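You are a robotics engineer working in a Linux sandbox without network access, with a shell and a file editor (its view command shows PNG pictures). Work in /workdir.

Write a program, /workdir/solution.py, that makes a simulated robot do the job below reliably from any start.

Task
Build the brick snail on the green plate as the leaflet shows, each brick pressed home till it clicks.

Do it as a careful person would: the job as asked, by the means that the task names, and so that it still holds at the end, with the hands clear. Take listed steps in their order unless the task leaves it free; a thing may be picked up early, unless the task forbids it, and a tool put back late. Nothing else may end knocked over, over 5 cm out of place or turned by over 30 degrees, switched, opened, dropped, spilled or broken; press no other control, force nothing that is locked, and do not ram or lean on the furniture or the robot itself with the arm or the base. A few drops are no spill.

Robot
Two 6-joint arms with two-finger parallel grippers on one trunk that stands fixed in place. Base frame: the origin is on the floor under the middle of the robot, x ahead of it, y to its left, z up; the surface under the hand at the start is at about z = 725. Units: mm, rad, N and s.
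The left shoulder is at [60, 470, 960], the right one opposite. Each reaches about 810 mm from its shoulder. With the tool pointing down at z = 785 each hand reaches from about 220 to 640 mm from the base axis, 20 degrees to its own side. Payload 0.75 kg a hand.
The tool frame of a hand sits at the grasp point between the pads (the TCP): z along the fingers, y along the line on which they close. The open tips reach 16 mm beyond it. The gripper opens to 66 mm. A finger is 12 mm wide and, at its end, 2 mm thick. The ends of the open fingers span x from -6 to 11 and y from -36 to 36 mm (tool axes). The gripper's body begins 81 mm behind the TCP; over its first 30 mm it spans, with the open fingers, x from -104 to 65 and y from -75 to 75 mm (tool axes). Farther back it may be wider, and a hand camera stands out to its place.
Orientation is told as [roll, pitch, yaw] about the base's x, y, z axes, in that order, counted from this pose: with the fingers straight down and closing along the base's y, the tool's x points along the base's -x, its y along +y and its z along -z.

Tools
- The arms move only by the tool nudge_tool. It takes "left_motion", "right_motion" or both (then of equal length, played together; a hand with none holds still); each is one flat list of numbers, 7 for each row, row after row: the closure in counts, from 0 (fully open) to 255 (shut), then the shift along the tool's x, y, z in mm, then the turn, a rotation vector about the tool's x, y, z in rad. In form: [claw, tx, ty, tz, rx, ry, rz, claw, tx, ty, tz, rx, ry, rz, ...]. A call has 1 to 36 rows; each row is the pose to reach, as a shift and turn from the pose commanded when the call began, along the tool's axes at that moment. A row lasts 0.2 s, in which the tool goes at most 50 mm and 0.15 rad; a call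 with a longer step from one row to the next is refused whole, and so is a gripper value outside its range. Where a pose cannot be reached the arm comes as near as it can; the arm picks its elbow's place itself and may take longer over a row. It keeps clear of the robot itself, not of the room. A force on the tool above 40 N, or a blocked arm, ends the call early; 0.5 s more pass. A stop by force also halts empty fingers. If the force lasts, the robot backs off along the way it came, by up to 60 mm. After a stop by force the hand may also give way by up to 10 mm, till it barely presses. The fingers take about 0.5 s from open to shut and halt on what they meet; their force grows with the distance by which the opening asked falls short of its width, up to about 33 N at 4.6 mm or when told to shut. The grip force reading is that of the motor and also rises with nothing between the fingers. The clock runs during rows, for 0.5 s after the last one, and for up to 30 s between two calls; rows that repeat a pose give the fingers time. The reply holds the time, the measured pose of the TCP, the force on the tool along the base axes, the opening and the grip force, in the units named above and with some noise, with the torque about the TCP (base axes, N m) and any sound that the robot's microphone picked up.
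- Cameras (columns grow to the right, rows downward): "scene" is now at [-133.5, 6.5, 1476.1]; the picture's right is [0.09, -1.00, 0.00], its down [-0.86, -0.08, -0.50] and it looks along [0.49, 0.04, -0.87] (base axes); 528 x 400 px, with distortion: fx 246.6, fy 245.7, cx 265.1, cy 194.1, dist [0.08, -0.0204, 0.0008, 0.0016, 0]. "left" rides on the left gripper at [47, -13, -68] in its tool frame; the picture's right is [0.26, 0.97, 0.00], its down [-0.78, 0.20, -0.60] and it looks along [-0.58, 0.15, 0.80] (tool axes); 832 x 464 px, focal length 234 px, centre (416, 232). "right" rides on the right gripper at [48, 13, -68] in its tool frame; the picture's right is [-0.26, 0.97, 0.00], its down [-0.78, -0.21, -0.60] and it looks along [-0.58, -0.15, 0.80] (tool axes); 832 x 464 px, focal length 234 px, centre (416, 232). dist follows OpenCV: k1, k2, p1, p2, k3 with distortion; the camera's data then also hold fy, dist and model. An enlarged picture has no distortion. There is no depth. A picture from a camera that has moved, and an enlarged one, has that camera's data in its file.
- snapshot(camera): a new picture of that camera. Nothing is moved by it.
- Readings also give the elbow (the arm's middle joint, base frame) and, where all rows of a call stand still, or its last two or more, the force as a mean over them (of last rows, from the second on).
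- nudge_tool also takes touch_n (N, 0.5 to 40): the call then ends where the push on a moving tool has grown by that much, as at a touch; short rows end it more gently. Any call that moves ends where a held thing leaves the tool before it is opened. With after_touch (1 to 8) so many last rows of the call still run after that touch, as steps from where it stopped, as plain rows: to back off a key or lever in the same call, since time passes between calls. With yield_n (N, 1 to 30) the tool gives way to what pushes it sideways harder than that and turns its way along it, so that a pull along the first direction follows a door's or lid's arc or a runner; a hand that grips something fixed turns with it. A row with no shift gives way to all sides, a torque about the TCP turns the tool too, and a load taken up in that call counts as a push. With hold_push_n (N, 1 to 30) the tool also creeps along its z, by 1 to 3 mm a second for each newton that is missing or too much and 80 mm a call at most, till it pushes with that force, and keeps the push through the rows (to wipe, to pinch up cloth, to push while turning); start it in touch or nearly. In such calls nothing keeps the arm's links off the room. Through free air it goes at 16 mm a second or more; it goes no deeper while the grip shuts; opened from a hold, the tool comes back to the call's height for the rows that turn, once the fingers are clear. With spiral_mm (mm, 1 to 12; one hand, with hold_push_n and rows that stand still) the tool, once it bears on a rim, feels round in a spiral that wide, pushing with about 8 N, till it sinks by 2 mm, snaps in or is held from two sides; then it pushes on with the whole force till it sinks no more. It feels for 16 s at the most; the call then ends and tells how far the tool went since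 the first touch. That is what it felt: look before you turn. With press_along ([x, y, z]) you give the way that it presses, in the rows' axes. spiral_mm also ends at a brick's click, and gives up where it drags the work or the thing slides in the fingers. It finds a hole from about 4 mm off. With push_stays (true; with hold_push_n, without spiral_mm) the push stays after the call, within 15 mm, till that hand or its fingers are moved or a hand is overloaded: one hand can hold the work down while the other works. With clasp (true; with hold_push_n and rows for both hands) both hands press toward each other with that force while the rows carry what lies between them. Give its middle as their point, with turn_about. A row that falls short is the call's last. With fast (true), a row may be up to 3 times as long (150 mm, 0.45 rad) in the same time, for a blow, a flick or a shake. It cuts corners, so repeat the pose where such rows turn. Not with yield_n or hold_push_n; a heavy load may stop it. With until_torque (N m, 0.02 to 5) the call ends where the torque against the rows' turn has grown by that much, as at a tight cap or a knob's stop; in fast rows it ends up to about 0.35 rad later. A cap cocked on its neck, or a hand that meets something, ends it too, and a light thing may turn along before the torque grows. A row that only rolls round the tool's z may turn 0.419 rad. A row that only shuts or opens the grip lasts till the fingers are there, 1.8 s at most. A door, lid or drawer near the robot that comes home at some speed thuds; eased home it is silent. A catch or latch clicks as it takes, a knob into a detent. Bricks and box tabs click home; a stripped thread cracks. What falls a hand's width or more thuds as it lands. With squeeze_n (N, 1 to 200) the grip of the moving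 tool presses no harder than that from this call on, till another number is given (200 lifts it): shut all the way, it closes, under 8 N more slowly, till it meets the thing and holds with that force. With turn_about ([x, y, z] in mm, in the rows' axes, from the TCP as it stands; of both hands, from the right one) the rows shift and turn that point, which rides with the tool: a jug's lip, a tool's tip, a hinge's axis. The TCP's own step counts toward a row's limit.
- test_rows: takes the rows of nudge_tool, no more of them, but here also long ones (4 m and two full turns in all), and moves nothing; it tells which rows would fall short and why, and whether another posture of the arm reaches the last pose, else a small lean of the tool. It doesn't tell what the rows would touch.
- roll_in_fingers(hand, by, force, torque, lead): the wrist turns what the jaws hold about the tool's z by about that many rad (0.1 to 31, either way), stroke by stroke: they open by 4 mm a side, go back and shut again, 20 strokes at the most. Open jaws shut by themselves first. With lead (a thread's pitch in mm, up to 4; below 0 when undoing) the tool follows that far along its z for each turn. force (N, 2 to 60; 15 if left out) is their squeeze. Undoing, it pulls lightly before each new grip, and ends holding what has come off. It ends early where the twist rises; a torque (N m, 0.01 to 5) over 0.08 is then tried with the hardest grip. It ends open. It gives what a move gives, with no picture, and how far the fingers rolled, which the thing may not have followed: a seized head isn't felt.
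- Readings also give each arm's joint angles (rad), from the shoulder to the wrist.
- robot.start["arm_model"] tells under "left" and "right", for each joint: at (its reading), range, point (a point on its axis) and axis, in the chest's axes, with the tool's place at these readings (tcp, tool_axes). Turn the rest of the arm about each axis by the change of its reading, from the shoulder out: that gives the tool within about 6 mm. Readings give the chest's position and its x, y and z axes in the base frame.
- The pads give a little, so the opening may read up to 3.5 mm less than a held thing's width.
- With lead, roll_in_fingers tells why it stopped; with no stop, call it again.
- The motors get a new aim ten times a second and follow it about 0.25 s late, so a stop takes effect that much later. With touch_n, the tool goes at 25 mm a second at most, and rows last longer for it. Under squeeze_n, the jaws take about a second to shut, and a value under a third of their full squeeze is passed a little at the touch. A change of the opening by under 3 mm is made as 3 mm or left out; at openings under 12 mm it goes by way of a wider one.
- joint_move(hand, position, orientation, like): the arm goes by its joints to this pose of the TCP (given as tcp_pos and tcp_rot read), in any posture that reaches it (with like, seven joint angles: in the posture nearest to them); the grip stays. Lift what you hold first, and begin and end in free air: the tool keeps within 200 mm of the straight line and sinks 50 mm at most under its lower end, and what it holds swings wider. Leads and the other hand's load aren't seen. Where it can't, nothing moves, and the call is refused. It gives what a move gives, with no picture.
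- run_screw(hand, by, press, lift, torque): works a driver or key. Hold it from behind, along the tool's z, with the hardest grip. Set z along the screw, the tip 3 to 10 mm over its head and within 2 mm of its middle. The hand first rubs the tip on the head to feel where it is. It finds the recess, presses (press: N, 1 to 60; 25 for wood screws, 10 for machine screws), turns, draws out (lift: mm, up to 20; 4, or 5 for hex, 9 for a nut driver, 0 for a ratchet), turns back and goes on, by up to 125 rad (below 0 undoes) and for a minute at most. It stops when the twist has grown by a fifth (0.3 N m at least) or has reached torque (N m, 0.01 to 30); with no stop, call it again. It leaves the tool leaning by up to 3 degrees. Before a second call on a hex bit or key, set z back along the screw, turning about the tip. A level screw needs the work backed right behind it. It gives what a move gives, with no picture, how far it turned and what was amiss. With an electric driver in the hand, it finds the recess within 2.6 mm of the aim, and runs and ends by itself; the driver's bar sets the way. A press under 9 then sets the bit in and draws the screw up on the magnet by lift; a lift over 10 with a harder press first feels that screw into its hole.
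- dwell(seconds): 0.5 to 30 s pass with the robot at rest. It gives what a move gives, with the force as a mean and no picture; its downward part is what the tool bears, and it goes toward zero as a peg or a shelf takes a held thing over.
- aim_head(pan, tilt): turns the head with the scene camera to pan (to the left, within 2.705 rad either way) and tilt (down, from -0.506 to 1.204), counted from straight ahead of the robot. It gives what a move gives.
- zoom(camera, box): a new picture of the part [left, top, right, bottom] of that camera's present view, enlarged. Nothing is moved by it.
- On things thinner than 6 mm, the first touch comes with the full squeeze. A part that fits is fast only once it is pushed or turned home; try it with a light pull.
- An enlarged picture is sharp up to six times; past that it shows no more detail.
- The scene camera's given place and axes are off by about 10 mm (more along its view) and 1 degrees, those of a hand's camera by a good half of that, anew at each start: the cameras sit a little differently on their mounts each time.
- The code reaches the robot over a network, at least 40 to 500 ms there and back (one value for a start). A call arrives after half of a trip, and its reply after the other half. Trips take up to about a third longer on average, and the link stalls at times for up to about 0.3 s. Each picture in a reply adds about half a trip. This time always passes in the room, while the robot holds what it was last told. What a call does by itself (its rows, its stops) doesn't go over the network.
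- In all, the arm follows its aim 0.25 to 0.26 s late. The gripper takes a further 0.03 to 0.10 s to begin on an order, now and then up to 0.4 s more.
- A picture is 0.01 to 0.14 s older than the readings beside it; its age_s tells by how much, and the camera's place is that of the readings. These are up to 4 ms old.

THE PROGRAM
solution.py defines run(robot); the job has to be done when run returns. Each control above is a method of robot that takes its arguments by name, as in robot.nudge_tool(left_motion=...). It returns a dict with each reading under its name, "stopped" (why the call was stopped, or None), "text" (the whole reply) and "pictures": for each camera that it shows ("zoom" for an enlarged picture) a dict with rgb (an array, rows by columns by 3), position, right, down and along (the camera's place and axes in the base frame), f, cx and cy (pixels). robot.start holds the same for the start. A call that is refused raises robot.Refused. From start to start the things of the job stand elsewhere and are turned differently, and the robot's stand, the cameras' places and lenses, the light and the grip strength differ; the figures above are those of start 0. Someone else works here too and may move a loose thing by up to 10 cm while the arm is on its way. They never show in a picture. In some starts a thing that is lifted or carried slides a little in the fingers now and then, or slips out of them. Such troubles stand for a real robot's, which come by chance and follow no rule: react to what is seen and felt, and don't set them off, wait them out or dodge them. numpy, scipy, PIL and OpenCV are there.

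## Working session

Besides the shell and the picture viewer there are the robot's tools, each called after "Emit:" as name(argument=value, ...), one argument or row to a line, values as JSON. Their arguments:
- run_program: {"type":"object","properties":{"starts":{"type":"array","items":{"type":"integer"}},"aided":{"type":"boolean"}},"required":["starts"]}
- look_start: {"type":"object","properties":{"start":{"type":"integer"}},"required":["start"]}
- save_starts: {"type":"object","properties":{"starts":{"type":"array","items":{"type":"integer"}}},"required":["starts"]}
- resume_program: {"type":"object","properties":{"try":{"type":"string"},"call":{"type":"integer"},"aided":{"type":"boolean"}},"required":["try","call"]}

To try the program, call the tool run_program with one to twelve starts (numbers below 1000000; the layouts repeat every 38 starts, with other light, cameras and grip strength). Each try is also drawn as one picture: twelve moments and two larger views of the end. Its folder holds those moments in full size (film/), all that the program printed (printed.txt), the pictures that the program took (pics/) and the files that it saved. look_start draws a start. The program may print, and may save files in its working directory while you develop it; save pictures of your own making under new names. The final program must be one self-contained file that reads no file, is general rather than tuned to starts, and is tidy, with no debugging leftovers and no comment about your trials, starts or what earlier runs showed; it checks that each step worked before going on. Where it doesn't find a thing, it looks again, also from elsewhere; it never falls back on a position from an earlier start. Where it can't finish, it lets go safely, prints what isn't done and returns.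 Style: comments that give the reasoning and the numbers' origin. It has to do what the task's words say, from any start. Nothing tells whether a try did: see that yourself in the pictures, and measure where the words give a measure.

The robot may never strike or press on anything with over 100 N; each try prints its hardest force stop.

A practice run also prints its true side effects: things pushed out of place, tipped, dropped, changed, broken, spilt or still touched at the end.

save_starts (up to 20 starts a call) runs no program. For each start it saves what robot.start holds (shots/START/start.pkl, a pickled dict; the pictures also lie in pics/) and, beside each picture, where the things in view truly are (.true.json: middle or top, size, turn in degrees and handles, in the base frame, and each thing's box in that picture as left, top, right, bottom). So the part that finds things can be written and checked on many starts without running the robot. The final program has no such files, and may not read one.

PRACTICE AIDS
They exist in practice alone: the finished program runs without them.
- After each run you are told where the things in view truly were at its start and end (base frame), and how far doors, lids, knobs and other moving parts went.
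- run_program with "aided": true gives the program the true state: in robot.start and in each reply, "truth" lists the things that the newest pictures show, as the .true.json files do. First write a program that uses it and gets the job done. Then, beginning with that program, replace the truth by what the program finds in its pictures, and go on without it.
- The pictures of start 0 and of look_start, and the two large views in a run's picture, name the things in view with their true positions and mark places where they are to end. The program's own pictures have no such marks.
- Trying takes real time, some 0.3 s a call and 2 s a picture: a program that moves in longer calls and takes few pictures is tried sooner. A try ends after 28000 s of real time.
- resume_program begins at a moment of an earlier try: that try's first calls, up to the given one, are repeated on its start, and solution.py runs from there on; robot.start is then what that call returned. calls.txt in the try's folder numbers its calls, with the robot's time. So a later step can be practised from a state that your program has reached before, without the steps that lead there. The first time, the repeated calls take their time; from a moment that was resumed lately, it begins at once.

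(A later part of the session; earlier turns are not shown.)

```bash
cd /workdir && cat src/c_arm.py
```

```text
# ---------------------------------------------------------------- the arms

JOINTS = [0, 1, 3, 4, 5, 6]                  # the third of the seven readings is no joint
WRIST = 200.0                                # from the TCP back to the wrist's centre
REACH = 592.0                                # from shoulder to wrist: 606 with a straight elbow, which has no give left
OPEN = 65.8

# Friction and weight keep a joint off its command: these are reading minus command after a move up the joint's scale
# and after one down it. STIFFNESS (N mm / rad) is the torque that the readings show for each rad of that lag.
LAG = np.array([[-2, -6, -7, -5, -1, -1], [2.5, 36, 0, 0, 5, 3]]) * 1e-3
STIFFNESS = np.array([200, 235, 350, 50, 90, 15]) * 1e3
USUAL_OFFSET = np.array([0.025, 0.015, 0.025, 0.04, 0.04, 0.06])       # the tool lies 2 to 6 degrees off its readings

# A held brick, with its pose in the tool's frame: as last seen, and as last measured in an enlarged view.
Load = namedtuple('Load', 'kind colour pose measured')


class Arm:
    """One arm with its hand and camera. q is what the joints read, cmd what they are told, q + offset where they are."""

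    def __init__(self, rig, name):
        self.rig, self.name, start = rig, name, rig.robot.start
        model, chest = start['arm_model'][name], frame(np.transpose(start['chest axes']), start['chest position'])
        self.zero, self.points = np.array(model['at'])[JOINTS], apply(chest, model['point'])[JOINTS]
        self.axes = np.array(model['axis'])[JOINTS] @ chest[:3, :3].T
        self.axes /= np.linalg.norm(self.axes, axis=1)[:, None]
        self.tool = chest @ frame(Rotation.from_matrix(np.transpose(model['tool_axes'])).as_matrix(), model['tcp'])
        self.shoulder = self.points[1]
        self.offset, self.sights, self.failures = np.zeros(6), [], []
        self.claw, self.load, self.parked = 0, None, False
        self.read(start)
        self.cmd, self.balance = self.q, np.ones(3, np.float32)
        self.mount = self.stated_mount = inv(self.fk(self.q)) @ View(start['pictures'][name]).pose

    def read(self, reply):
        R = Rotation.from_euler('xyz', reply[self.name + '_tcp_rot']).as_matrix() @ FINGERS_DOWN
        self.q = self.ik(frame(R, reply[self.name + '_tcp_pos']), np.array(reply[self.name + '_joint angles'])[JOINTS])
        self.width, self.force = reply[self.name + '_gripper_width'], reply[self.name + '_wrist_force'][2]

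    def chain(self, q):
        """The tool's pose and its Jacobian."""
        T, axes, points = np.eye(4), [], []
        for axis, point, angle in zip(self.axes, self.points, q - self.zero):
            axes.append(T[:3, :3] @ axis)
            points.append(apply(T, point))
            R = rot(axis * angle)
            T = T @ frame(R, point - R @ point)
        T = T @ self.tool
        return T, np.c_[np.cross(axes, T[:3, 3] - points), axes].T

    def fk(self, q):
        return self.chain(q)[0]

    def ik(self, goal, q):
        weight = np.array([1, 1, 1, WRIST, WRIST, WRIST])
        for _ in range(40):
            T, J = self.chain(q)
            error, J = weight * np.r_[goal[:3, 3] - T[:3, 3], rotvec(goal[:3, :3] @ T[:3, :3].T)], weight[:, None] * J
            if np.linalg.norm(error) < 0.005:
                break
            step = np.linalg.solve(J.T @ J + np.eye(6), J.T @ error)
            q = q + step * min(1, 0.4 / np.abs(step).max())
        return q

    @property
    def pose(self):
        return self.fk(self.q + self.offset)

    def stretch(self, T):
        """From the shoulder to the wrist, with the tool at T."""
        return T[:3, 3] - WRIST * T[:3, 2] - self.shoulder

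    def strain(self, T):
        """How awkward a pose is: 0 at ease, about 4 at the end of the reach or of the last joint's range."""
        stretch = self.stretch(T)
        reach, roll = np.linalg.norm(stretch), abs(wrap(lean_and_yaw(T)[1] - bearing(stretch)))
        if not 200 < reach < REACH or roll > 2.75:               # the last joint ends at 3.05
            return np.inf
        return (max(reach - 540, 0) / 25) ** 2 + (max(roll - 2.15, 0) / 0.3) ** 2

    def within_reach(self, T):
        """The pose T, drawn level toward the shoulder if it lies too far out."""
        stretch = self.stretch(T)
        most = np.sqrt(max((REACH + 4) ** 2 - stretch[2] ** 2, 1))
        return at(*stretch[:2] * min(most / np.linalg.norm(stretch[:2]) - 1, 0)) @ T

    def line(self, A, B, step=40.0):
        """Poses on the straight way from A to B. The hand turns the way round that the last joint's range allows."""
        (lean_a, yaw_a), (lean_b, yaw_b) = lean_and_yaw(A), lean_and_yaw(B)
        yaw_a, yaw_b = (out + wrap(yaw - out) for yaw, out in ((yaw_a, bearing(self.stretch(A))), (yaw_b, bearing(self.stretch(B)))))
        way, turn = B[:3, 3] - A[:3, 3], np.hypot(yaw_b - yaw_a, np.linalg.norm(lean_b - lean_a))
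        n = int(max(np.linalg.norm(way) / step, turn / 0.135)) + 1
        return [frame(rot(lean_a + (lean_b - lean_a) * t) @ rot([0, 0, yaw_a + (yaw_b - yaw_a) * t]) @ FINGERS_DOWN,
                      A[:3, 3] + way * t) for t in np.arange(1, n + 1) / n]

    def rows(self, origin, aims):
        return [round(float(v), 6) for T in aims for v in (self.claw, *untwist(inv(origin) @ T))]

    def play(self, aims, pressing=False):
        """Command these poses in turn. Only a press may be stopped by force."""
        origin, queue = self.fk(self.cmd), []
        for a, b in zip([origin] + aims, aims):                   # a row may go 50 mm and 0.15 rad
            d = untwist(inv(a) @ b)
            n = int(max(np.linalg.norm(d[:3]) / 48, np.linalg.norm(d[3:]) / 0.145)) + 1
            queue += [a @ twist(d * i / n) for i in range(1, n + 1)]
        self.parked = False
        while queue:
            batch, queue = queue[:21], queue[21:]                 # 21 rows stay within half a turn
            reply = self.rig.call('nudge_tool', **{self.name + '_motion': self.rows(origin, batch)})
            if reply['stopped']:
                self.cmd = self.q
                if not pressing or 'force' not in reply['stopped']:
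                    raise Trouble(reply['stopped'])
                break
            for origin in batch:
                self.cmd = self.ik(origin, self.cmd)
        if self.load and not self.holds():
            raise Trouble('the brick has left the fingers')

    def go(self, *goals, step=40.0):
        """Move through free air by way of these poses, with each joint's lag made up for."""
        path = [T for A, B in zip((self.pose,) + goals, goals) for T in self.line(A, B, step)]
        path[-1:] = self.line(([self.pose] + path)[-2], path[-1], 20.0)        # ease off, or the joints overshoot
        self.cmd = self.q - np.clip(self.q - self.cmd, LAG[0] - 0.007, LAG[1] + 0.007)   # the robot may have given way
        q, cmd, aims = self.q, self.cmd, []
        for T in path:
            wanted = self.ik(self.within_reach(T), q + self.offset) - self.offset
            moves = np.abs(wanted - q) > 0.001
            cmd = np.where(moves, wanted - np.where(wanted > q, *LAG), cmd)
            q = np.where(moves, wanted, q)
            aims.append(self.fk(cmd))
        self.play(aims)

    def shift(self, way):
        """A short step without any turn, which the robot follows more exactly than one that turns."""
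        here = self.q + self.offset
        there = self.fk(self.cmd + self.ik(at(*way) @ self.pose, here) - here)
        aim = self.fk(self.cmd)
        n = int(np.linalg.norm(way) / 4) + 1
        self.play([at(*(there[:3, 3] - aim[:3, 3]) * i / n) @ aim for i in range(1, n + 1)])

    def push(self, force, point):
        """Bring the force read on the tool to this value, pressing straight down at a point.

        A command that simply lies lower would also push sideways, as the joints aren't equally soft, and drag the
        plate. So each joint is wound up by just the torque that it has to bear."""
        T, J = self.chain(self.q + self.offset)
        lever = (J[:3].T + np.cross(J[3:].T, point - T[:3, 3]))[:, 2]
        wind = -lever * (force - self.force) / STIFFNESS
        self.play([self.fk(self.cmd + wind * t) for t in (0.5, 1)], pressing=True)

    def grip(self, opening):
        claw = int(np.clip(round(255 * (1 - opening / OPEN)), 0, 255))
        if claw != self.claw:
            self.claw = claw
            self.play([self.fk(self.cmd)])

    def holds(self):
        return self.width > 4                                     # even a single stud is 9 mm wide

    def clear_of_body(self, T, spare):
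        """Whether the robot would let the tool come down to T, with so many mm to spare toward its platform."""
        if T[0, 3] > 310:                                         # the platform ends at about x = 160
            return True
        q, aims = self.q + self.offset, []
        for pose in self.line(self.pose, raised(T, 90))[::-3][::-1] + [T, at(-spare, 0, -spare) @ T]:
            q = self.ik(self.within_reach(pose), q)
            aims.append(self.fk(q - self.offset))
        reply = self.rig.call('test_rows', **{self.name + '_motion': self.rows(self.fk(self.cmd), aims)})
        return 'fall short' not in reply['text']

    @contextmanager
    def attempt(self, T):
        try:
            yield
        except Trouble:
            self.failures.append(T)
            raise

    def doubt(self, T):
        """The cost of a pose like those at which this arm has failed before."""
        return 8 * sum(np.linalg.norm(untwist(inv(failed) @ T) / [30, 30, 30, 0.15, 0.15, 0.3]) < 1 for failed in self.failures)

    def look(self, centre=None, radius=None):
        """The hand camera's view, enlarged round a point if one is given."""
        box = None
        if centre is not None:
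            picture = self.rig.robot.start['pictures'][self.name]
            middle, p = np.array([picture['cx'], picture['cy']]), apply(inv(self.pose @ self.mount), centre)
            half = middle * min(radius * picture['f'] / p[2] / middle[1], 1)
            spot = np.clip(p[:2] / p[2] * picture['f'] + middle, half, 2 * middle - half)
            box = np.r_[spot - half, spot + half]
        view = self.rig.picture(self.name, box)
        self.q = self.ik(view.pose @ inv(self.stated_mount), self.q)
        view.pose, view.balance = self.pose @ self.mount, self.balance
        view.blockers = [(FINGER_BULK[side], inv(self.mount) @ at(y=side * self.width / 2), 1.5) for side in (1, -1)]
        return view

    def learn(self, X):
        """Correct the offsets that tilt and lift the tool by a sight of the plate, which lies flat on the table."""
        self.sights.append((self.q, self.mount @ X))

        def errors(middle):
            offset = np.r_[self.offset[0], middle, self.offset[5]]
            plates = np.array([self.fk(q + offset) @ Y for q, Y in self.sights[-5:]])
            return np.r_[plates[:, :2, 2].ravel() / 0.005, (plates[:, 2, 3] - TABLE) / 1.5, offset / USUAL_OFFSET]

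        self.offset[1:5] = least_squares(errors, self.offset[1:5], x_scale=0.02).x


class Rig:
    """The robot: keeps both arms' readings up to date and counts the bricks that it has heard click home."""

    def __init__(self, robot):
        self.robot, self.home = robot, 0
        self.arms = [Arm(self, 'left'), Arm(self, 'right')]

    def call(self, control, **arguments):
        try:
            reply = getattr(self.robot, control)(**arguments)
        except self.robot.Refused as refusal:
            raise Trouble(f'{control} was refused: {refusal}') from None
        if 'left_tcp_pos' in reply:
            for arm in self.arms:
                arm.read(reply)
        heard = ' '.join(line for line in reply['text'].splitlines() if line.startswith('heard'))
        self.home += heard.count('click') - heard.count('pop')    # a brick that is pried loose pops
        return reply

    def picture(self, camera, box=None):
        if box is None:
            return View(self.call('snapshot', camera=camera)['pictures'][camera])
        return View(self.call('zoom', camera=camera, box=[float(v) for v in box])['pictures']['zoom'])
```

```bash
cd /workdir && sed -n 1,360p src/d_builder.py
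```

```text
# ---------------------------------------------------------------- choosing how to move a brick

# One leg of a brick's way: the tool's pose at the pick, how the brick then sits in the hand, and the spot where it is
# set down for another leg (None if it goes to its seat).
Leg = namedtuple('Leg', 'cost arm brick grasp held spot')
PITCHES, ROLLS = np.radians([0, 12, -12, 24, -24]), np.radians([0, 10, -10, 18, -18])
PLAY = 13.0                                  # the fingers open this much wider than a brick, to fit between neighbours


def grasp_of(kind, turn, pitch=0.0, roll=0.0):
    """The tool's pose in a brick's frame. The tips hold its upper half, which keeps them above the trays' rims."""
    tips = (1.2 if kind == 'tile' else 9.0) + 4.8 * abs(np.sin(pitch))
    return at(z=tips, yaw=turn) @ frame(FINGERS_DOWN @ rot([0, pitch, 0]) @ rot([roll, 0, 0])) @ at(z=-TIP)


def lean_cost(kind, pitch):
    """A lean gains reach, but is worse to see and to press with, most of all for the thin tile."""
    return (18 * abs(pitch) + 30 * pitch ** 2) * (1.6 if kind == 'tile' else 1)


def pick_turns(kind):
    return np.arange(0, 2 * np.pi - 0.01, dict(slope=np.pi, round=np.pi / 4).get(kind, TURN_OF_SYMMETRY[kind]))


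def seat_turns(kind, turn):
    """The fingers go down on both sides of the snail's wall; for an eye, before and behind it, clear of the other."""
    return [turn] if kind == 'slope' else np.array([0, np.pi]) + (np.pi / 2 if kind == 'round' else 0)


def hand_points(opening):
    """Points on the fingers, the camera and the gripper's body (tool axes), from the measures given for them."""
    fingers = [(x * across, side * (opening / 2 + y), z) for x in (-1, 1) for side in (-1, 1)
               for across, y, z in ((5, 1, TIP), (9, 7, 4), (14, 15, -14), (26, 28, -42))]
    camera = product((30, 65), (-30, 0, 30), [-50])
    body = product(np.linspace(-104, 65, 7), np.linspace(-75, 75, 6), [-81])
    return np.array([*fingers, *camera, *body])


def crowding(T, kind, things):
    """How deep (mm) the open hand at T would reach into the things [(shape, pose)], with 3 mm to spare."""
    P, depth = apply(T, hand_points(2 * SHAPES[kind].half[1] + PLAY)), 0.0
    for shape, pose in things:
        if np.linalg.norm(pose[:2, 3] - T[:2, 3]) < 150:
            under = pose[2, 3] + shape.top + STUD_H - P[:, 2]
            depth = max(depth, 3 + np.minimum(under, -outside(pose, shape.half, P)).max())
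    return depth


# ---------------------------------------------------------------- the job

TABLE_AREA = (170, -620), (720, 620)         # all of the table that the arms can reach
TOUCH = STUD_H + 0.9                         # the last height over the seat at which a brick is still steered
# A brick that has caught its studs stands 3.3 mm above its seat till it snaps down; one that hasn't, STUD_H.
FLUSH, PERCHED = 3.3 / 2, (3.3 + STUD_H) / 2


class Builder:
    def __init__(self, robot):
        self.rig = Rig(robot)
        self.arms = self.rig.arms
        self.built, self.parts = [], alone('plate')              # the steps done, and their model in the plate's frame
        self.plate, self.bricks, self.room, self.scene_error, self.calibrated = None, [], {}, np.zeros(3), False

    # ---- getting about

    def snail(self):
        return [(shape, self.plate @ A) for shape, A in self.parts]

    def lifted(self, T):
        """The tool's pose, raised if need be till a held brick, 26 mm under the TCP, is well above everything."""
        top = max(TRAY_FLOOR + BRICK_H, *(TABLE + A[2, 3] + shape.top for shape, A in self.parts))
        return raised(T, max(top + 50 - T[2, 3], 0))

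    def travel(self, arm, goal, climb=True):
        """Straight up, across above the loose bricks and the snail, and straight down to the goal."""
        self.make_way(arm)
        start = self.lifted(arm.pose)
        arm.go(*[start, *map(self.lifted, arm.line(start, goal))] * int(climb), goal)

    def make_way(self, arm):
        for other in self.arms:
            if other is not arm:
                self.park(other)

    def park(self, arm):
        """Out to the arm's own side, where it hides nothing from the scene camera and is in nobody's way."""
        if not arm.parked:
            arm.go(raised(arm.pose, max(870 - arm.pose[2, 3], 0)), pointing_down([300, arm.shoulder[1], 1000], 0))
            arm.parked = True

    # ---- finding things

    def survey(self):
        """Find the plate, the loose bricks and the free room with the scene camera."""
        for arm in self.arms:
            self.park(arm)
        self.rig.call('aim_head', pan=0.0, tilt=0.95)
        whole, views = self.rig.picture('scene'), []
        for y in (320, 0, -320):                                 # three enlargements span the table
            middle, half = whole.project(apply(inv(whole.pose), [410, y, TABLE])), 0.33 * whole.f * whole.size / whole.size[0]
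            views.append(self.rig.picture('scene', np.r_[middle - half, middle + half]))
        balance = table_balance(np.vstack([view.rgb for view in views]))
        for view in views:
            view.pose, view.balance = at(*-self.scene_error) @ view.pose, balance
        plate = find_plate(Overhead(views, *TABLE_AREA, TABLE + PLATE_H), self.parts, self.plate)
        if plate is None:
            raise Trouble("the plate isn't to be seen")
        self.plate = level(plate, TABLE)
        for view in views:                                       # the plate's size tells the camera's true height
            view.pose = raised(view.pose, TABLE - plate[2, 3])
            self.hide_snail(view)
        above = Overhead(views, *TABLE_AREA, TRAY_RIM - 5)
        self.bricks = find_bricks(above, KINDS_OF, self.plate)
        self.room = {TABLE: above.room('wood'), TRAY_FLOOR: above.room('pale') - 10}       # less a tray's rim

    def hide_snail(self, view, above=TABLE):
        """Mask the snail's bricks, or those that rise above some height."""
        view.blockers = view.blockers + [(shape, inv(view.pose) @ pose, 1.5) for shape, pose in self.snail()[1:]
                                         if pose[2, 3] + shape.top > above]

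    def calibrate_camera(self, arm):
        """The hand's camera looks at its own fingers, with the table behind them."""
        side = np.sign(arm.shoulder[1])
        for y, yaw in ((300, 0), (150, 0.8), (350, -0.8)):
            self.travel(arm, pointing_down([330, side * y, TABLE + 150], side * yaw))
            view = arm.look()
            mount, score = find_mount(view, arm.stated_mount, arm.width)
            if score > 0.6:
                arm.mount, arm.balance = mount, table_balance(view.rgb)
                return
        raise Trouble(f"the {arm.name} camera doesn't make out its fingers")

    def calibrate(self):
        """Each hand looks at the plate. That ties both arms and the scene camera together."""
        for arm in self.arms:
            self.calibrate_camera(arm)
            out = self.plate[:3, 3] - arm.shoulder
            distance, back = np.hypot(*out[:2]), WRIST + 140
            lean = np.arcsin(np.clip((distance - 530) / back, 0, 0.7))          # from afar it points at the plate
            self.travel(arm, self.plate @ at(yaw=bearing(out) - bearing(self.plate[:, 0]))
                        @ frame(FINGERS_DOWN @ rot([0, -lean, 0])) @ at(z=WRIST - back))
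            self.find_snail_again(arm, arm.look())

        def errors(x):                                           # the plate's place, and each arm's offsets
            plate, rows = self.plate @ at(x[0], x[1], 0, x[2]), [x[:3] / [20, 20, 0.02]]
            for arm, offset in zip(self.arms, x[3:].reshape(2, 6)):
                q, Y = arm.sights[-1]
                rows += [untwist(inv(plate) @ arm.fk(q + offset) @ Y) / [2, 2, 1.5, 0.005, 0.005, 0.01], offset / USUAL_OFFSET]
            return np.concatenate(rows)

        x = least_squares(errors, np.zeros(15), x_scale=[10, 10] + [0.02] * 13).x
        if np.hypot(*x[:2]) > 50 or np.abs(errors(x)).max() > 4:
            raise Trouble('the plate was moved while the hands looked at it')
        self.arms[0].offset, self.arms[1].offset = x[3:].reshape(2, 6)
        self.scene_error -= self.plate[:3, :3] @ [x[0], x[1], 0]

    def find_snail_again(self, arm, view):
        """The plate's pose from a wide view. It may have been moved by 100 mm."""
        X = inv(view.pose) @ level(self.plate, TABLE)
        found = find_snail(view, self.parts, X, 40, np.radians([-5, 0, 5]))
        if found.score < 0.52:
            found = best_of([found, find_snail(view, self.parts, X, 130, np.radians(np.arange(-44, 45, 4)))])
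        if found.score < FAIR_FIT:
            raise Trouble("the hand's camera doesn't find the plate")
        arm.learn(found.X)
        view.pose = arm.pose @ arm.mount
        return view.pose @ found.X

    def look_round(self, arm, point, colour):
        """Look at a point from close by, and put what is seen of one colour in the place of what was known there."""
        def cost(way):                                           # to look back toward the platform, the hand turns round
            hand, T = way
            return min(hand.strain(T), 50) + np.linalg.norm(hand.stretch(T)) / 100 + max(300 - T[0, 3], 0) / 10 + 2 * (hand is not arm)

        poses = [pointing_down(point, yaw) @ at(50, 0, -130) for yaw in np.arange(0, 6.28, np.pi / 6)]   # mid-picture
        arm, T = min(product(self.arms, poses), key=cost)
        arm.grip(OPEN)
        self.travel(arm, T)
        view = arm.look()
        self.hide_snail(view)
        centre = view.pose[:2, 3].round()
        for new in find_bricks(Overhead([view], centre - 260, centre + 260, TRAY_RIM), [colour], self.plate):
            if new.score > SURE:
                self.bricks = [new] + [b for b in self.bricks if b.colour != colour
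                                       or outside(new.pose, SHAPES[new.kind].half, b.pose[:3, 3]) > 6]

    def scout(self, step):
        """The next leg for a step. If no brick is known for it, the hands look at every patch of its colour, the
        doubtful ones first, and then all over the table, of which the platform hides a strip from the scene camera."""
        patches = sorted((b for b in self.bricks if b.colour == step.colour), key=lambda b: (b.score > SURE, -b.score))
        places = [b.pose[:2, 3] for b in patches[:8]] + [self.plate[:2, 3], *product((230, 480), range(-400, 401, 200))]
        leg = self.plan(step, SURE)
        for place in places:
            if leg is None:
                self.look_round(None, [*place, TRAY_FLOOR], step.colour)
                leg = self.plan(step, SURE)
        return leg or self.plan(step, GOOD_FIT)

    # ---- planning

    def picks(self, brick, rolls=ROLLS):
        """Ways to take a brick as (cost, arm, turn, pitch, roll)."""
        things = self.snail() + [(SHAPES[b.kind], b.pose) for b in self.bricks if b is not brick and b.score > GOOD_FIT]
        for arm, turn, pitch, roll in product(self.arms, pick_turns(brick.kind), PITCHES, rolls):
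            T = brick.pose @ grasp_of(brick.kind, turn, pitch, roll)
            cost = arm.strain(T) + lean_cost(brick.kind, pitch) + (6 + 20 * abs(roll) if roll else 0)
            if cost < np.inf:
                yield cost + crowding(T, brick.kind, things) / 2 + arm.doubt(T), arm, turn, pitch, roll

    def seatings(self, arm, kind, seat, turn, pitch):
        """Ways to set a brick on its seat as (cost, its pose in the hand)."""
        here, grasps = level(self.plate, TABLE) @ seat, [grasp_of(kind, t, pitch) for t in seat_turns(kind, turn)]
        return [(2 * arm.strain(here @ G) + arm.doubt(here @ G), inv(G)) for G in grasps]

    def direct_legs(self, brick, seat, rolls=ROLLS):
        for cost, arm, turn, pitch, roll in self.picks(brick, rolls):
            for more, held in self.seatings(arm, brick.kind, seat, turn, pitch):
                yield Leg(cost + more, arm, brick, grasp_of(brick.kind, turn, pitch, roll), held, None)

    def spots(self, kind, near):
        """A few free places for a brick, as (x, y, z), those with the least near(place) first."""
        need, places, known = np.linalg.norm(SHAPES[kind].half) + 22, [], [b for b in self.bricks if b.score > GOOD_FIT]
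        for (z, room), x, y in product(self.room.items(), range(275, 560, 15), range(-450, 451, 15)):
            p, spare = np.array([x, y, z]), room[y - TABLE_AREA[0][1], x - TABLE_AREA[0][0]] - need
            spare = min(spare, outside(self.plate, SHAPES['plate'].half, p) - need)
            if spare > -12 and all(np.linalg.norm(b.pose[:3, 3] - p) > need + SHAPES[b.kind].half[0] for b in known):
                places.append((near(p) + max(-spare, 0) / 2, p))
        chosen = []
        for _, p in sorted(places, key=lambda place: place[0]):
            if len(chosen) < 4 and all(np.linalg.norm(p - other) > 40 for other in chosen):
                chosen.append(p)
        return chosen

    def relay_legs(self, brick, seat):
        """First legs to a spot that both arms reach, from where the brick can go on to its seat."""
        picks = sorted(self.picks(brick), key=lambda pick: pick[0])[:30]
        shared = self.spots(brick.kind, lambda p: sum(arm.strain(pointing_down(p + TIP * UP, 0)) for arm in self.arms)
                            if abs(p[1]) < 70 else 50 + abs(p[1]) / 10)
        for p, yaw in product(shared, np.arange(0, TURN_OF_SYMMETRY[brick.kind] - 0.01, np.pi / 4)):
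            onward = min((leg.cost for leg in self.direct_legs(brick._replace(pose=at(*p, yaw)), seat, [0])), default=np.inf)
            for (cost, arm, turn, pitch, roll), spin in product(picks, np.arange(0, 2 * np.pi - 0.01, max(TURN_OF_SYMMETRY[brick.kind], np.pi / 4))):
                spot, G = at(*p, yaw + spin), grasp_of(brick.kind, turn, pitch)
                cost += 7 + onward + arm.strain(spot @ G)         # a second pick is worth a fair lean
                if cost < np.inf:
                    cost += crowding(spot @ G, brick.kind, self.snail()) / 2
                yield Leg(cost, arm, brick, grasp_of(brick.kind, turn, pitch, roll), inv(G), spot)

    def plan(self, step, least_score):
        """The best next leg for any brick that this step can use, or None. One that lies on the plate goes first."""
        bricks, seat = [b for b in self.bricks if b[:2] == step[:2] and b.score > least_score], seat_of(step)
        bricks = [b for b in bricks if outside(self.plate, SHAPES['plate'].half, b.pose[:3, 3]) < 0] or bricks
        legs = [leg for b in bricks for leg in self.direct_legs(b, seat)]
        legs += [leg for b in bricks for leg in self.relay_legs(b, seat)]
        tested = set()
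        for leg in sorted((leg for leg in legs if leg.cost < np.inf), key=lambda leg: leg.cost):
            T = leg.brick.pose @ leg.grasp
            if T.tobytes() not in tested:
                tested.add(T.tobytes())
                self.make_way(leg.arm)
                if leg.arm.clear_of_body(T, 10):
                    return leg
        return None

    def choose_head(self):
        """The plate is the same from both ends, so the head goes where the arms have it easiest."""
        def effort(turn):
            return sum(min(min(cost + lean_cost(step.kind, pitch), 100) for arm, t, pitch in product(self.arms, pick_turns(step.kind), PITCHES)
                           for cost, _ in self.seatings(arm, step.kind, at(yaw=turn) @ seat_of(step), t, pitch))
                       for step in STEPS)

        self.plate = self.plate @ at(yaw=min((0, np.pi), key=effort))

    # ---- taking a brick and putting it down

    def spy(self, brick, view, reach, turn=0.16):
        """The brick as a view shows it, within so many mm and rad of where it was."""
        self.hide_snail(view, brick.pose[2, 3] + STUD_H)
        yaws = [0] if brick.kind == 'round' else np.arange(-turn, turn + 0.01, 0.053)
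        found = match_brick(view, brick.kind, brick.colour, brick.pose, reach, yaws)
        pose = view.pose @ found.X
        return brick._replace(pose=level(pose, pose[2, 3]), score=found.score)

    def fetch(self, leg):
        """Take the leg's brick. False if it isn't where it was; what the hand saw is then noted instead."""
        arm = leg.arm
        self.bricks = [b for b in self.bricks if b is not leg.brick]
        arm.grip(OPEN)
        self.travel(arm, raised(leg.brick.pose @ leg.grasp, 75))
        brick = self.spy(leg.brick, arm.look(), 28)
        if brick.score > GOOD_FIT:
            arm.grip(2 * SHAPES[brick.kind].half[1] + PLAY)
            arm.go(raised(brick.pose @ leg.grasp, 28))
            brick = self.spy(brick, arm.look(apply(brick.pose, [0, 0, 12]), 55), 8)
        if brick.score <= GOOD_FIT:
            self.look_round(arm, leg.brick.pose[:3, 3], brick.colour)
            return False
        if not arm.clear_of_body(brick.pose @ leg.grasp, 5):
            self.bricks.append(brick)
            return False
        with arm.attempt(brick.pose @ leg.grasp):
            self.take(arm, brick, brick.pose @ leg.grasp, leg.held)
        arm.go(raised(arm.pose, 30), step=15)
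        self.feel(arm)
        return True

    def take(self, arm, brick, goal, held):
        """Bring the fingers down round a brick and shut them. A move ends up to 5 mm off, so short steps follow."""
        arm.go(raised(goal, 23), step=15)
        rest = arm.force
        for h, allowed in ((20, 2), (18, 2.5), (17, 3), (8, 0), (0, 1.8), (0, 1.8), (0, 1.8)):
            miss = apply(raised(goal, h), [0, 0, TIP]) - apply(arm.pose, [0, 0, TIP])
            if np.hypot(*miss[:2]) > allowed or h == 0 and abs(miss[2]) > (1 if brick.kind == 'tile' else 2):
                arm.shift(miss)
            if arm.force > rest + 12:
                raise Trouble('the fingers have met something')
        if np.linalg.norm((goal - arm.pose)[:3, 3]) > 5.5:
            raise Trouble("the hand doesn't get to the brick")
        arm.grip(0)
        if abs(arm.width - 2 * SHAPES[brick.kind].half[1] + 1) > 3.5:            # the pads give about 1 mm
            raise Trouble(f'the fingers closed to {arm.width} mm')
        arm.load = Load(brick.kind, brick.colour, held, held)

    def feel(self, arm):
        """Measure how the brick sits in the hand. Between the pads it can slide along x and z and turn about y."""
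        kind, colour, _, pose = arm.load
        view = arm.look(apply(arm.pose @ pose, [0, 0, 10]), SHAPES[kind].half[0] + 18)
        parts, sigma = alone(kind), [3, 3, 3, 0.015, 0.015, 0.015]
        best = fit(view, parts, inv(arm.mount) @ pose, sigma, (1, 0.7, 0.5, 0.3, 0.25))
        if best.score < 0.75:
            for z, pitch in product((0, 4, -4), (0, 0.12, -0.12, 0.24, -0.24)):
                start = inv(arm.mount) @ at(z=TIP) @ frame(rot([0, pitch, 0]), (0, 0, z - TIP)) @ pose
                for rough in search(view, parts, start, 9, [0], colour):
                    other = fit(view, parts, rough.X, sigma, (1.5, 1, 0.7, 0.5, 0.3, 0.25))
                    best = best_of([best, Fit(other.X, other.score - (0.06 if pitch else 0.02))])
            best = fit(view, parts, best.X, sigma, (0.7, 0.5, 0.3, 0.25))
        if best.score < GOOD_FIT:
            raise Trouble("the held brick can't be made out")
        arm.load = Load(kind, colour, arm.mount @ best.X, arm.mount @ best.X)

    def lower(self, arm, most):
        """Down in short steps till the tool lags 4 mm behind them, which is about 6 N; False if it meets nothing."""
        z = arm.pose[2, 3]
        for down in np.arange(2.5, most + 5, 2.5):
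            arm.shift([0, 0, -2.5])
            if arm.pose[2, 3] - (z - down) > 4:
                return True
        return False

    def let_go(self, arm):
        arm.load = None
        arm.grip(min(arm.width + PLAY + 2, OPEN))
        arm.go(raised(arm.pose, 35), step=12)

    def put_down(self, arm, spot):
        self.travel(arm, raised(spot, 25) @ inv(arm.load.pose))
        with suppress(Trouble):                                  # unseen, it is still set down by feel
            self.feel(arm)
        arm.go(raised(spot, 12) @ inv(arm.load.pose), step=10)
        arm.shift([0, 0, spot[2, 3] + 2 - (arm.pose @ arm.load.pose)[2, 3]])
        if not self.lower(arm, 10):
```

```bash
cd /workdir && sed -n 360,700p src/d_builder.py
```

```text
        if not self.lower(arm, 10):
            raise Trouble('the brick meets no table')
        pose = arm.pose @ arm.load.pose
        self.bricks.append(Brick(arm.load.kind, arm.load.colour, level(pose, spot[2, 3]), 1.0))
        self.let_go(arm)

    # ---- setting a brick on the snail

    def vantage(self, arm, goal):
        """Go above the goal, but so far back that the camera sees the plate's near edge and can count its studs."""
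        plate = level(self.plate, TABLE)
        eye = inv(plate) @ goal @ frame(p=arm.mount[:3, 3])
        back = eye[:2, 0] / np.linalg.norm(eye[:2, 0])           # the picture ends 8 degrees behind the fingers' way
        foot = eye[:2, 3] - eye[:2, 2] * eye[2, 3] / eye[2, 2]
        self.travel(arm, at(*plate[:2, :2] @ back * max(np.abs(back) @ SHAPES['plate'].half - back @ foot, 0)) @ self.lifted(goal))

    def approach(self, arm, seat):
        """Bring the held brick over the plate, and find that afresh."""
        self.vantage(arm, raised(level(self.plate, TABLE) @ seat, 45) @ inv(arm.load.pose))
        view = arm.look()
        self.mask_load(arm, view)
        self.plate = self.find_snail_again(arm, view)

    def mask_load(self, arm, view):
        """Follow the held brick in a view and mask it. Its depth is poorly seen there, so that stays as measured."""
        shape, X = SHAPES[arm.load.kind], inv(arm.mount) @ arm.load.measured
        found = fit(view, alone(arm.load.kind), X, [0.3, 0.3, 0.3, 0.005, 0.005, 0.005], (1, 0.7, 0.5, 0.3, 0.25))
        arm.load = arm.load._replace(pose=arm.mount @ found.X)
        if found.score < 0.5 or np.linalg.norm(found.X[:3, 3] - X[:3, 3]) > 0.45:       # it has slid
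            self.feel(arm)
        view.blockers = view.blockers + [(shape, inv(arm.mount) @ arm.load.pose, 2.5)]

    def sight(self, arm, seat, *other_places):
        """Fit the held brick and the snail to one picture. False if the snail isn't where it was."""
        view = arm.look(apply(self.plate @ seat, [0, 0, 10]), 50 if arm.load.kind == 'round' else 80)
        self.mask_load(arm, view)
        return self.follow_snail(view, *other_places)

    def follow_snail(self, view, *other_places):
        found = best_of(fit(view, self.parts, inv(view.pose) @ plate, [4, 4, 4, 0.03, 0.03, 0.03], (2.5, 2, 1.5, 1, 0.7, 0.5, 0.3, 0.3))
                        for plate in (self.plate, *other_places))
        if found.score > 0.5:
            self.plate = view.pose @ found.X
        return found.score > 0.5

    def misfit(self, arm, seat):
        """The held brick's shift and turn from its seat, in the seat's axes."""
        d = untwist(inv(self.plate @ seat) @ arm.pose @ arm.load.pose)
        return d * [1, 1, 1, 1, 1, arm.load.kind != 'round']

    def off(self, arm, seat):
        """About how far (mm) the held brick's sockets lie beside their studs."""
        d = self.misfit(arm, seat)
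        return np.hypot(*d[:2]) + 0.5 * abs(d[5]) * (SHAPES[arm.load.kind].half[0] - 8)

    def slant(self, arm, seat, missed):
        """How far the way down to the seat leans, in mm along the seat's x and y for each mm of height.

        A joint that has to reverse first stands still for 2 to 20 mm of command. So the brick comes in on a slant
        that keeps every joint turning one way, even with corrections added, and from the side that has no neighbour.
        Joints that stick and slip spoil some slants again and again, so those that have missed lose in favour."""
        here = self.plate @ seat
        q = arm.ik(here @ inv(arm.load.pose), arm.q + arm.offset)
        rates = np.linalg.inv(arm.chain(q)[1])[[0, 1, 2, 4], :3] @ here[:3, :3]
        shape, options = SHAPES[arm.load.kind], [0.45 * np.array([np.cos(a), np.sin(a)]) for a in np.arange(0, 6.28, np.pi / 12)]
        for other, A in self.parts[1:]:
            way = apply(inv(seat), A[:3, 3])
            if way[2] > -1 and (np.abs(way[:2]) < shape.half + other.half + 5).all():
                options = [s for s in options if s @ way[:2] < -0.15 * np.linalg.norm(way[:2])]
        return max(options, key=lambda s: (np.abs(rates @ [*s, 1]) / np.linalg.norm(rates[:, :2], axis=1)).min()
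                   * 0.7 ** sum(np.linalg.norm(s - m) < 0.3 for m in missed))

    def land(self, arm, seat, slant):
        """One go at bringing the brick down onto its studs, which catch it from about 1 mm off.

        The joints read in steps of 0.1 degrees, nearly 1 mm at the tool, so every step is steered by a picture."""
        def goal(h):
            return self.plate @ seat @ at(*slant * max(h - TOUCH + 0.3, 0), h, self.spin(arm, seat)) @ inv(arm.load.pose)

        def step(h):
            arm.shift((goal(h) @ arm.load.pose - arm.pose @ arm.load.pose)[:3, 3])
            if arm.force > rest + 10 and self.misfit(arm, seat)[2] > 10:       # friction alone adds up to 7 N
                raise Trouble('something is in the way')
            return self.sight(arm, seat)

        self.travel(arm, goal(36), climb=self.misfit(arm, seat)[2] > 30)
        for again in (True, True, False):                        # all turning is done up here
            arm.go(goal(24), step=6)
            if not self.sight(arm, seat):
                return False
            d = self.misfit(arm, seat)
            if not again or np.hypot(*d[3:5]) < 0.014 and abs(d[5]) * SHAPES[arm.load.kind].half[0] < 0.4:
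                break
            arm.go(goal(36), step=15)
        rest = arm.force
        if not all(step(h) for h in (15, 10, 7.3, TOUCH)):
            return False
        for _ in range(2):                                       # it can go on along the slant, but not back
            d = self.misfit(arm, seat)
            if self.off(arm, seat) > 0.55 and d[:2] @ slant > -0.3 and not step(min(d[2], TOUCH) - 0.3):
                return False
        if self.off(arm, seat) > 0.75:
            return False
        arm.shift((self.plate @ seat)[:3, 2] * (2.8 - self.misfit(arm, seat)[2]))
        arm.push(arm.force + 5, (self.plate @ seat)[:3, 3])
        if self.misfit(arm, seat)[2] < 2.6:                      # it is sinking home, and a picture would drown its click
            return True
        return self.sight(arm, seat) and self.off(arm, seat) < (1.2 if arm.load.kind == 'round' else 0.9)

    def spin(self, arm, seat):
        """A round brick has no turn of its own, so the hand's is kept square to the seat."""
        if arm.load.kind != 'round':
            return 0.0
        across = (inv(arm.load.pose))[:3, 1]
        return wrap(2 * -bearing(across)) / 2

    def loose(self, held=0):
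        """How many bricks have yet to click."""
        return len(self.built) + held - self.rig.home

    def press(self, arm, kind, point, firmly):
        """Press harder step by step till all has clicked, then ease off, which can pry a brick loose again.

        One stud takes about 10 N, four take 20 N and eight 30 N. Much more would make a brick that has missed its
        studs skid off, so it is only used on one that is known to sit on them. The robot stops a move at 40 N."""
        forces = (13, 17, 22, 27, 31) if kind == 'round' else (20, 26, 31, 35, 38, 45)
        held = arm.load is not None
        for _ in range(3):
            loose = self.loose(held)
            for force in forces if firmly else forces[:4 if kind == 'long' else 3]:
                if self.loose(held) >= max(loose, 1):
                    arm.push(force, point)
            clicked = self.loose(held) < loose
            for _ in range(5):                                   # by halves: over 35 N the robot eases off by itself
                if arm.force > 6:
                    arm.push(max(arm.force / 2 - 3, 3), point)
            if not clicked or self.loose(held) <= 0:
                return

    def caught(self, arm, seat):
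        """Lift the brick a little. If it has caught its studs the snail comes along, and is then set back.

        None if the snail isn't seen in either place."""
        start, in_hand = arm.pose, inv(arm.pose) @ self.plate
        for _ in range(3):
            if arm.pose[2, 3] < start[2, 3] + 6:
                arm.go(raised(arm.pose, 9), step=4)
        if not self.sight(arm, seat, arm.pose @ in_hand):
            return None
        if self.misfit(arm, seat)[2] > TOUCH + 1:
            return False
        in_hand = inv(arm.pose) @ self.plate
        arm.go(start, step=3)
        self.lower(arm, 8)
        self.plate = arm.pose @ in_hand
        return True

    def settle(self, arm, seat):
        """Press the brick firmly if it has caught its studs; gives what caught() does.

        The lift can pry it off them again, so that is left out where the picture leaves no doubt."""
        for first in (True, False, False):
            seen, height = self.sight(arm, seat), self.misfit(arm, seat)[2]
            flush, centred = seen and height < FLUSH, seen and height < STUD_H and self.off(arm, seat) < 0.4
            caught = flush or first and centred or self.caught(arm, seat)
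            if caught:
                self.press(arm, arm.load.kind, (self.plate @ seat)[:3, 3], firmly=True)
            if not caught or flush or self.loose(1) <= 0:
                break
        return caught

    def place(self, arm, step):
        """Set the held brick on its seat, press it and let go."""
        seat, caught, slants = seat_of(step), None, []
        try:
            for _ in range(12):
                if caught is None:
                    self.approach(arm, seat)
                slants.append(self.slant(arm, seat, slants))
                if self.land(arm, seat, slants[-1]):
                    self.press(arm, step.kind, (self.plate @ seat)[:3, 3], firmly=False)
                caught = self.loose(1) <= 0 or self.settle(arm, seat)
                if caught:
                    return
            raise Trouble("the brick doesn't find its studs")
        finally:                                                 # on its studs it would take the snail along
            if arm.load and self.misfit(arm, seat)[2] < TOUCH + 1:
                self.let_go(arm)

    def inspect(self, arm, step):
        """With the hand clear above a seat: how far the brick there stands above it, or None if there is none."""
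        seat = seat_of(step)
        others = alone('plate') + [(SHAPES[s.kind], seat_of(s)) for s in self.built if s != step]
        arm.grip(OPEN)
        view = arm.look(apply(self.plate @ seat, [0, 0, 10]), 60 if step.kind == 'round' else 80)
        fingers = view.blockers
        view.blockers = fingers + [(SHAPES[step.kind], inv(view.pose) @ self.plate @ seat, 4)]
        if not self.follow_snail(view):
            self.plate = self.find_snail_again(arm, view)
        view.blockers = fingers + [(shape, inv(view.pose) @ self.plate @ A, -0.3) for shape, A in others[1:]]
        X = inv(view.pose) @ self.plate @ seat
        starts = [at(), at(z=3)] + [twist([0, 0, 2, *tilt, 0]) for tilt in ((0.08, 0), (-0.08, 0), (0, 0.06), (0, -0.06))]
        found = best_of(fit(view, alone(step.kind), X @ start, [0.3, 0.3, 3, 0.03, 0.03, 0.01], (1, 0.7, 0.5, 0.3, 0.25))
                        for start in starts)
        return (inv(X) @ found.X)[2, 3] if plainly_seen(view, Brick(*step[:2], view.pose @ found.X, found.score)) else None

    def note(self, built):
        self.built = built
        self.parts = alone('plate') + [(SHAPES[step.kind], seat_of(step)) for step in built]

    def hover(self, step):
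        """Bring an open hand above a seat. Gives the arm, and its tool's pose in the plate's frame with the tips on
        the middle of the brick there, or between a slope's studs."""
        point = seat_of(step) @ at(-8 * (step.kind == 'slope'), 0, SHAPES[step.kind].top + STUD_H * (step.kind == 'round'))
        ways = [(arm, point @ at(yaw=turn) @ frame(FINGERS_DOWN @ rot([0, pitch, 0])) @ at(z=-TIP), pitch)
                for arm, turn, pitch in product(self.arms, seat_turns(step.kind, 0), PITCHES)]
        arm, tool, _ = min(ways, key=lambda way: way[0].strain(self.plate @ way[1]) + lean_cost(step.kind, way[2]))
        arm.grip(OPEN)
        self.vantage(arm, raised(self.plate @ tool, 45))
        self.plate = self.find_snail_again(arm, arm.look())
        self.travel(arm, raised(self.plate @ tool, 22))
        return arm, tool

    def resume(self, step):
        """If a mishap has left the step's brick unaccounted for, it may be on its seat or lie loose on the studs."""
        if sum(b[:2] == step[:2] and b.score > SURE for b in self.bricks) >= sum(s[:2] == step[:2] for s in self.missing()):
            return
        arm, _ = self.hover(step)
        height = self.inspect(arm, step)
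        if height is not None and height < PERCHED:
            return self.note(self.built + [step])
        view = arm.look()
        brick = self.spy(Brick(*step[:2], raised(self.plate @ seat_of(step), STUD_H), 0), view, 28, 0.53)
        if plainly_seen(view, brick):
            self.bricks.append(brick)

    def press_again(self, step):
        """Press a brick on its seat with the shut fingertips. True if it was flush and has had the full force."""
        arm, tool = self.hover(step)
        height, home, touched = self.inspect(arm, step), self.rig.home, False
        if height is not None:
            arm.grip(0)
            for h in (15, 10, 6):
                arm.shift((raised(self.plate @ tool, h) - arm.pose)[:3, 3])
            touched = self.lower(arm, 10)
            if touched:
                self.press(arm, step.kind, apply(self.plate @ tool, [0, 0, TIP]), firmly=True)
            arm.go(raised(arm.pose, 25), step=12)
        if height is None or height > PERCHED and self.rig.home == home:
            self.note([s for s in self.built if s != step])
            raise Trouble(f'the {step.colour} {step.kind} brick is off its studs')
        return touched and height < FLUSH

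    def secure(self):
        """A pop doesn't tell which brick came loose, so the uppermost ones are pressed, the newest first."""
        def covers(a, b):
            return a.layer > b.layer and (np.abs([a.x - b.x, a.y - b.y]) < SHAPES[a.kind].half + SHAPES[b.kind].half).all()

        uppermost = [b for b in self.built[::-1] if not any(covers(a, b) for a in self.built)]
        home = self.rig.home
        flush = [self.press_again(step) for step in uppermost[:1] + uppermost if self.loose() > 0]
        if all(flush) and self.rig.home == home:                 # nothing gave under the full force: a click went unheard
            self.rig.home = len(self.built)

    def add(self, step):
        """Bring a brick to its seat, by as many legs as that takes."""
        for _ in range(6):
            leg = self.scout(step)
            if leg is None:
                raise Trouble('none is to be had')
            if not self.fetch(leg):
                continue
            if leg.spot is not None:
                self.put_down(leg.arm, leg.spot)
                continue
            with leg.arm.attempt(level(self.plate, TABLE) @ seat_of(step) @ inv(leg.held)):
                self.place(leg.arm, step)
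            if self.loose(1) > 0 and self.inspect(leg.arm, step) is None:
                raise Trouble("it isn't on its seat")
            self.note(self.built + [step])
            return
        raise Trouble("it doesn't get to the plate")

    def unload(self, arm):
        """Set down what a hand still holds, and let go."""
        if arm.load and arm.holds():
            spots = self.spots(arm.load.kind, lambda p: arm.strain(pointing_down(p + TIP * UP, 0))
                               + np.linalg.norm(p - arm.pose[:3, 3]) / 50)
            if not spots:
                raise Trouble('there is no room to put the brick down')
            self.put_down(arm, at(*spots[0], bearing((arm.pose @ arm.load.pose)[:, 0])))
        elif arm.claw:
            self.let_go(arm)
        arm.grip(OPEN)

    def missing(self):
        return [step for step in STEPS if step not in self.built]

    def build(self):
        """Go on from wherever the job stands."""
        for arm in self.arms:
            self.unload(arm)
        self.survey()
        if not self.calibrated:
            self.calibrate()
            self.survey()
            self.choose_head()
            self.calibrated = True
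        elif self.missing():
            self.resume(self.missing()[0])
        self.secure()
        while self.missing():
            self.add(self.missing()[0])
            self.secure()
        if self.loose() > 0:
            raise Trouble("a brick hasn't clicked")


def run(robot):
    builder, setbacks = Builder(robot), []
    while setbacks.count(len(builder.built)) < 5 and len(setbacks) < 25:
        try:
            builder.build()
            print('The snail is built.')
            break
        except Trouble as trouble:
            setbacks.append(len(builder.built))
            print(f'After {len(builder.built)} bricks: {trouble}')
    else:
        print('Not done:', ', '.join(f'{step.colour} {step.kind}' for step in builder.missing()) or 'a brick is not pressed home')
    for arm, finish in product(builder.arms, (builder.unload, builder.park)):
        try:
            finish(arm)
        except Trouble as trouble:
            print(f'The {arm.name} hand is not clear: {trouble}')
```

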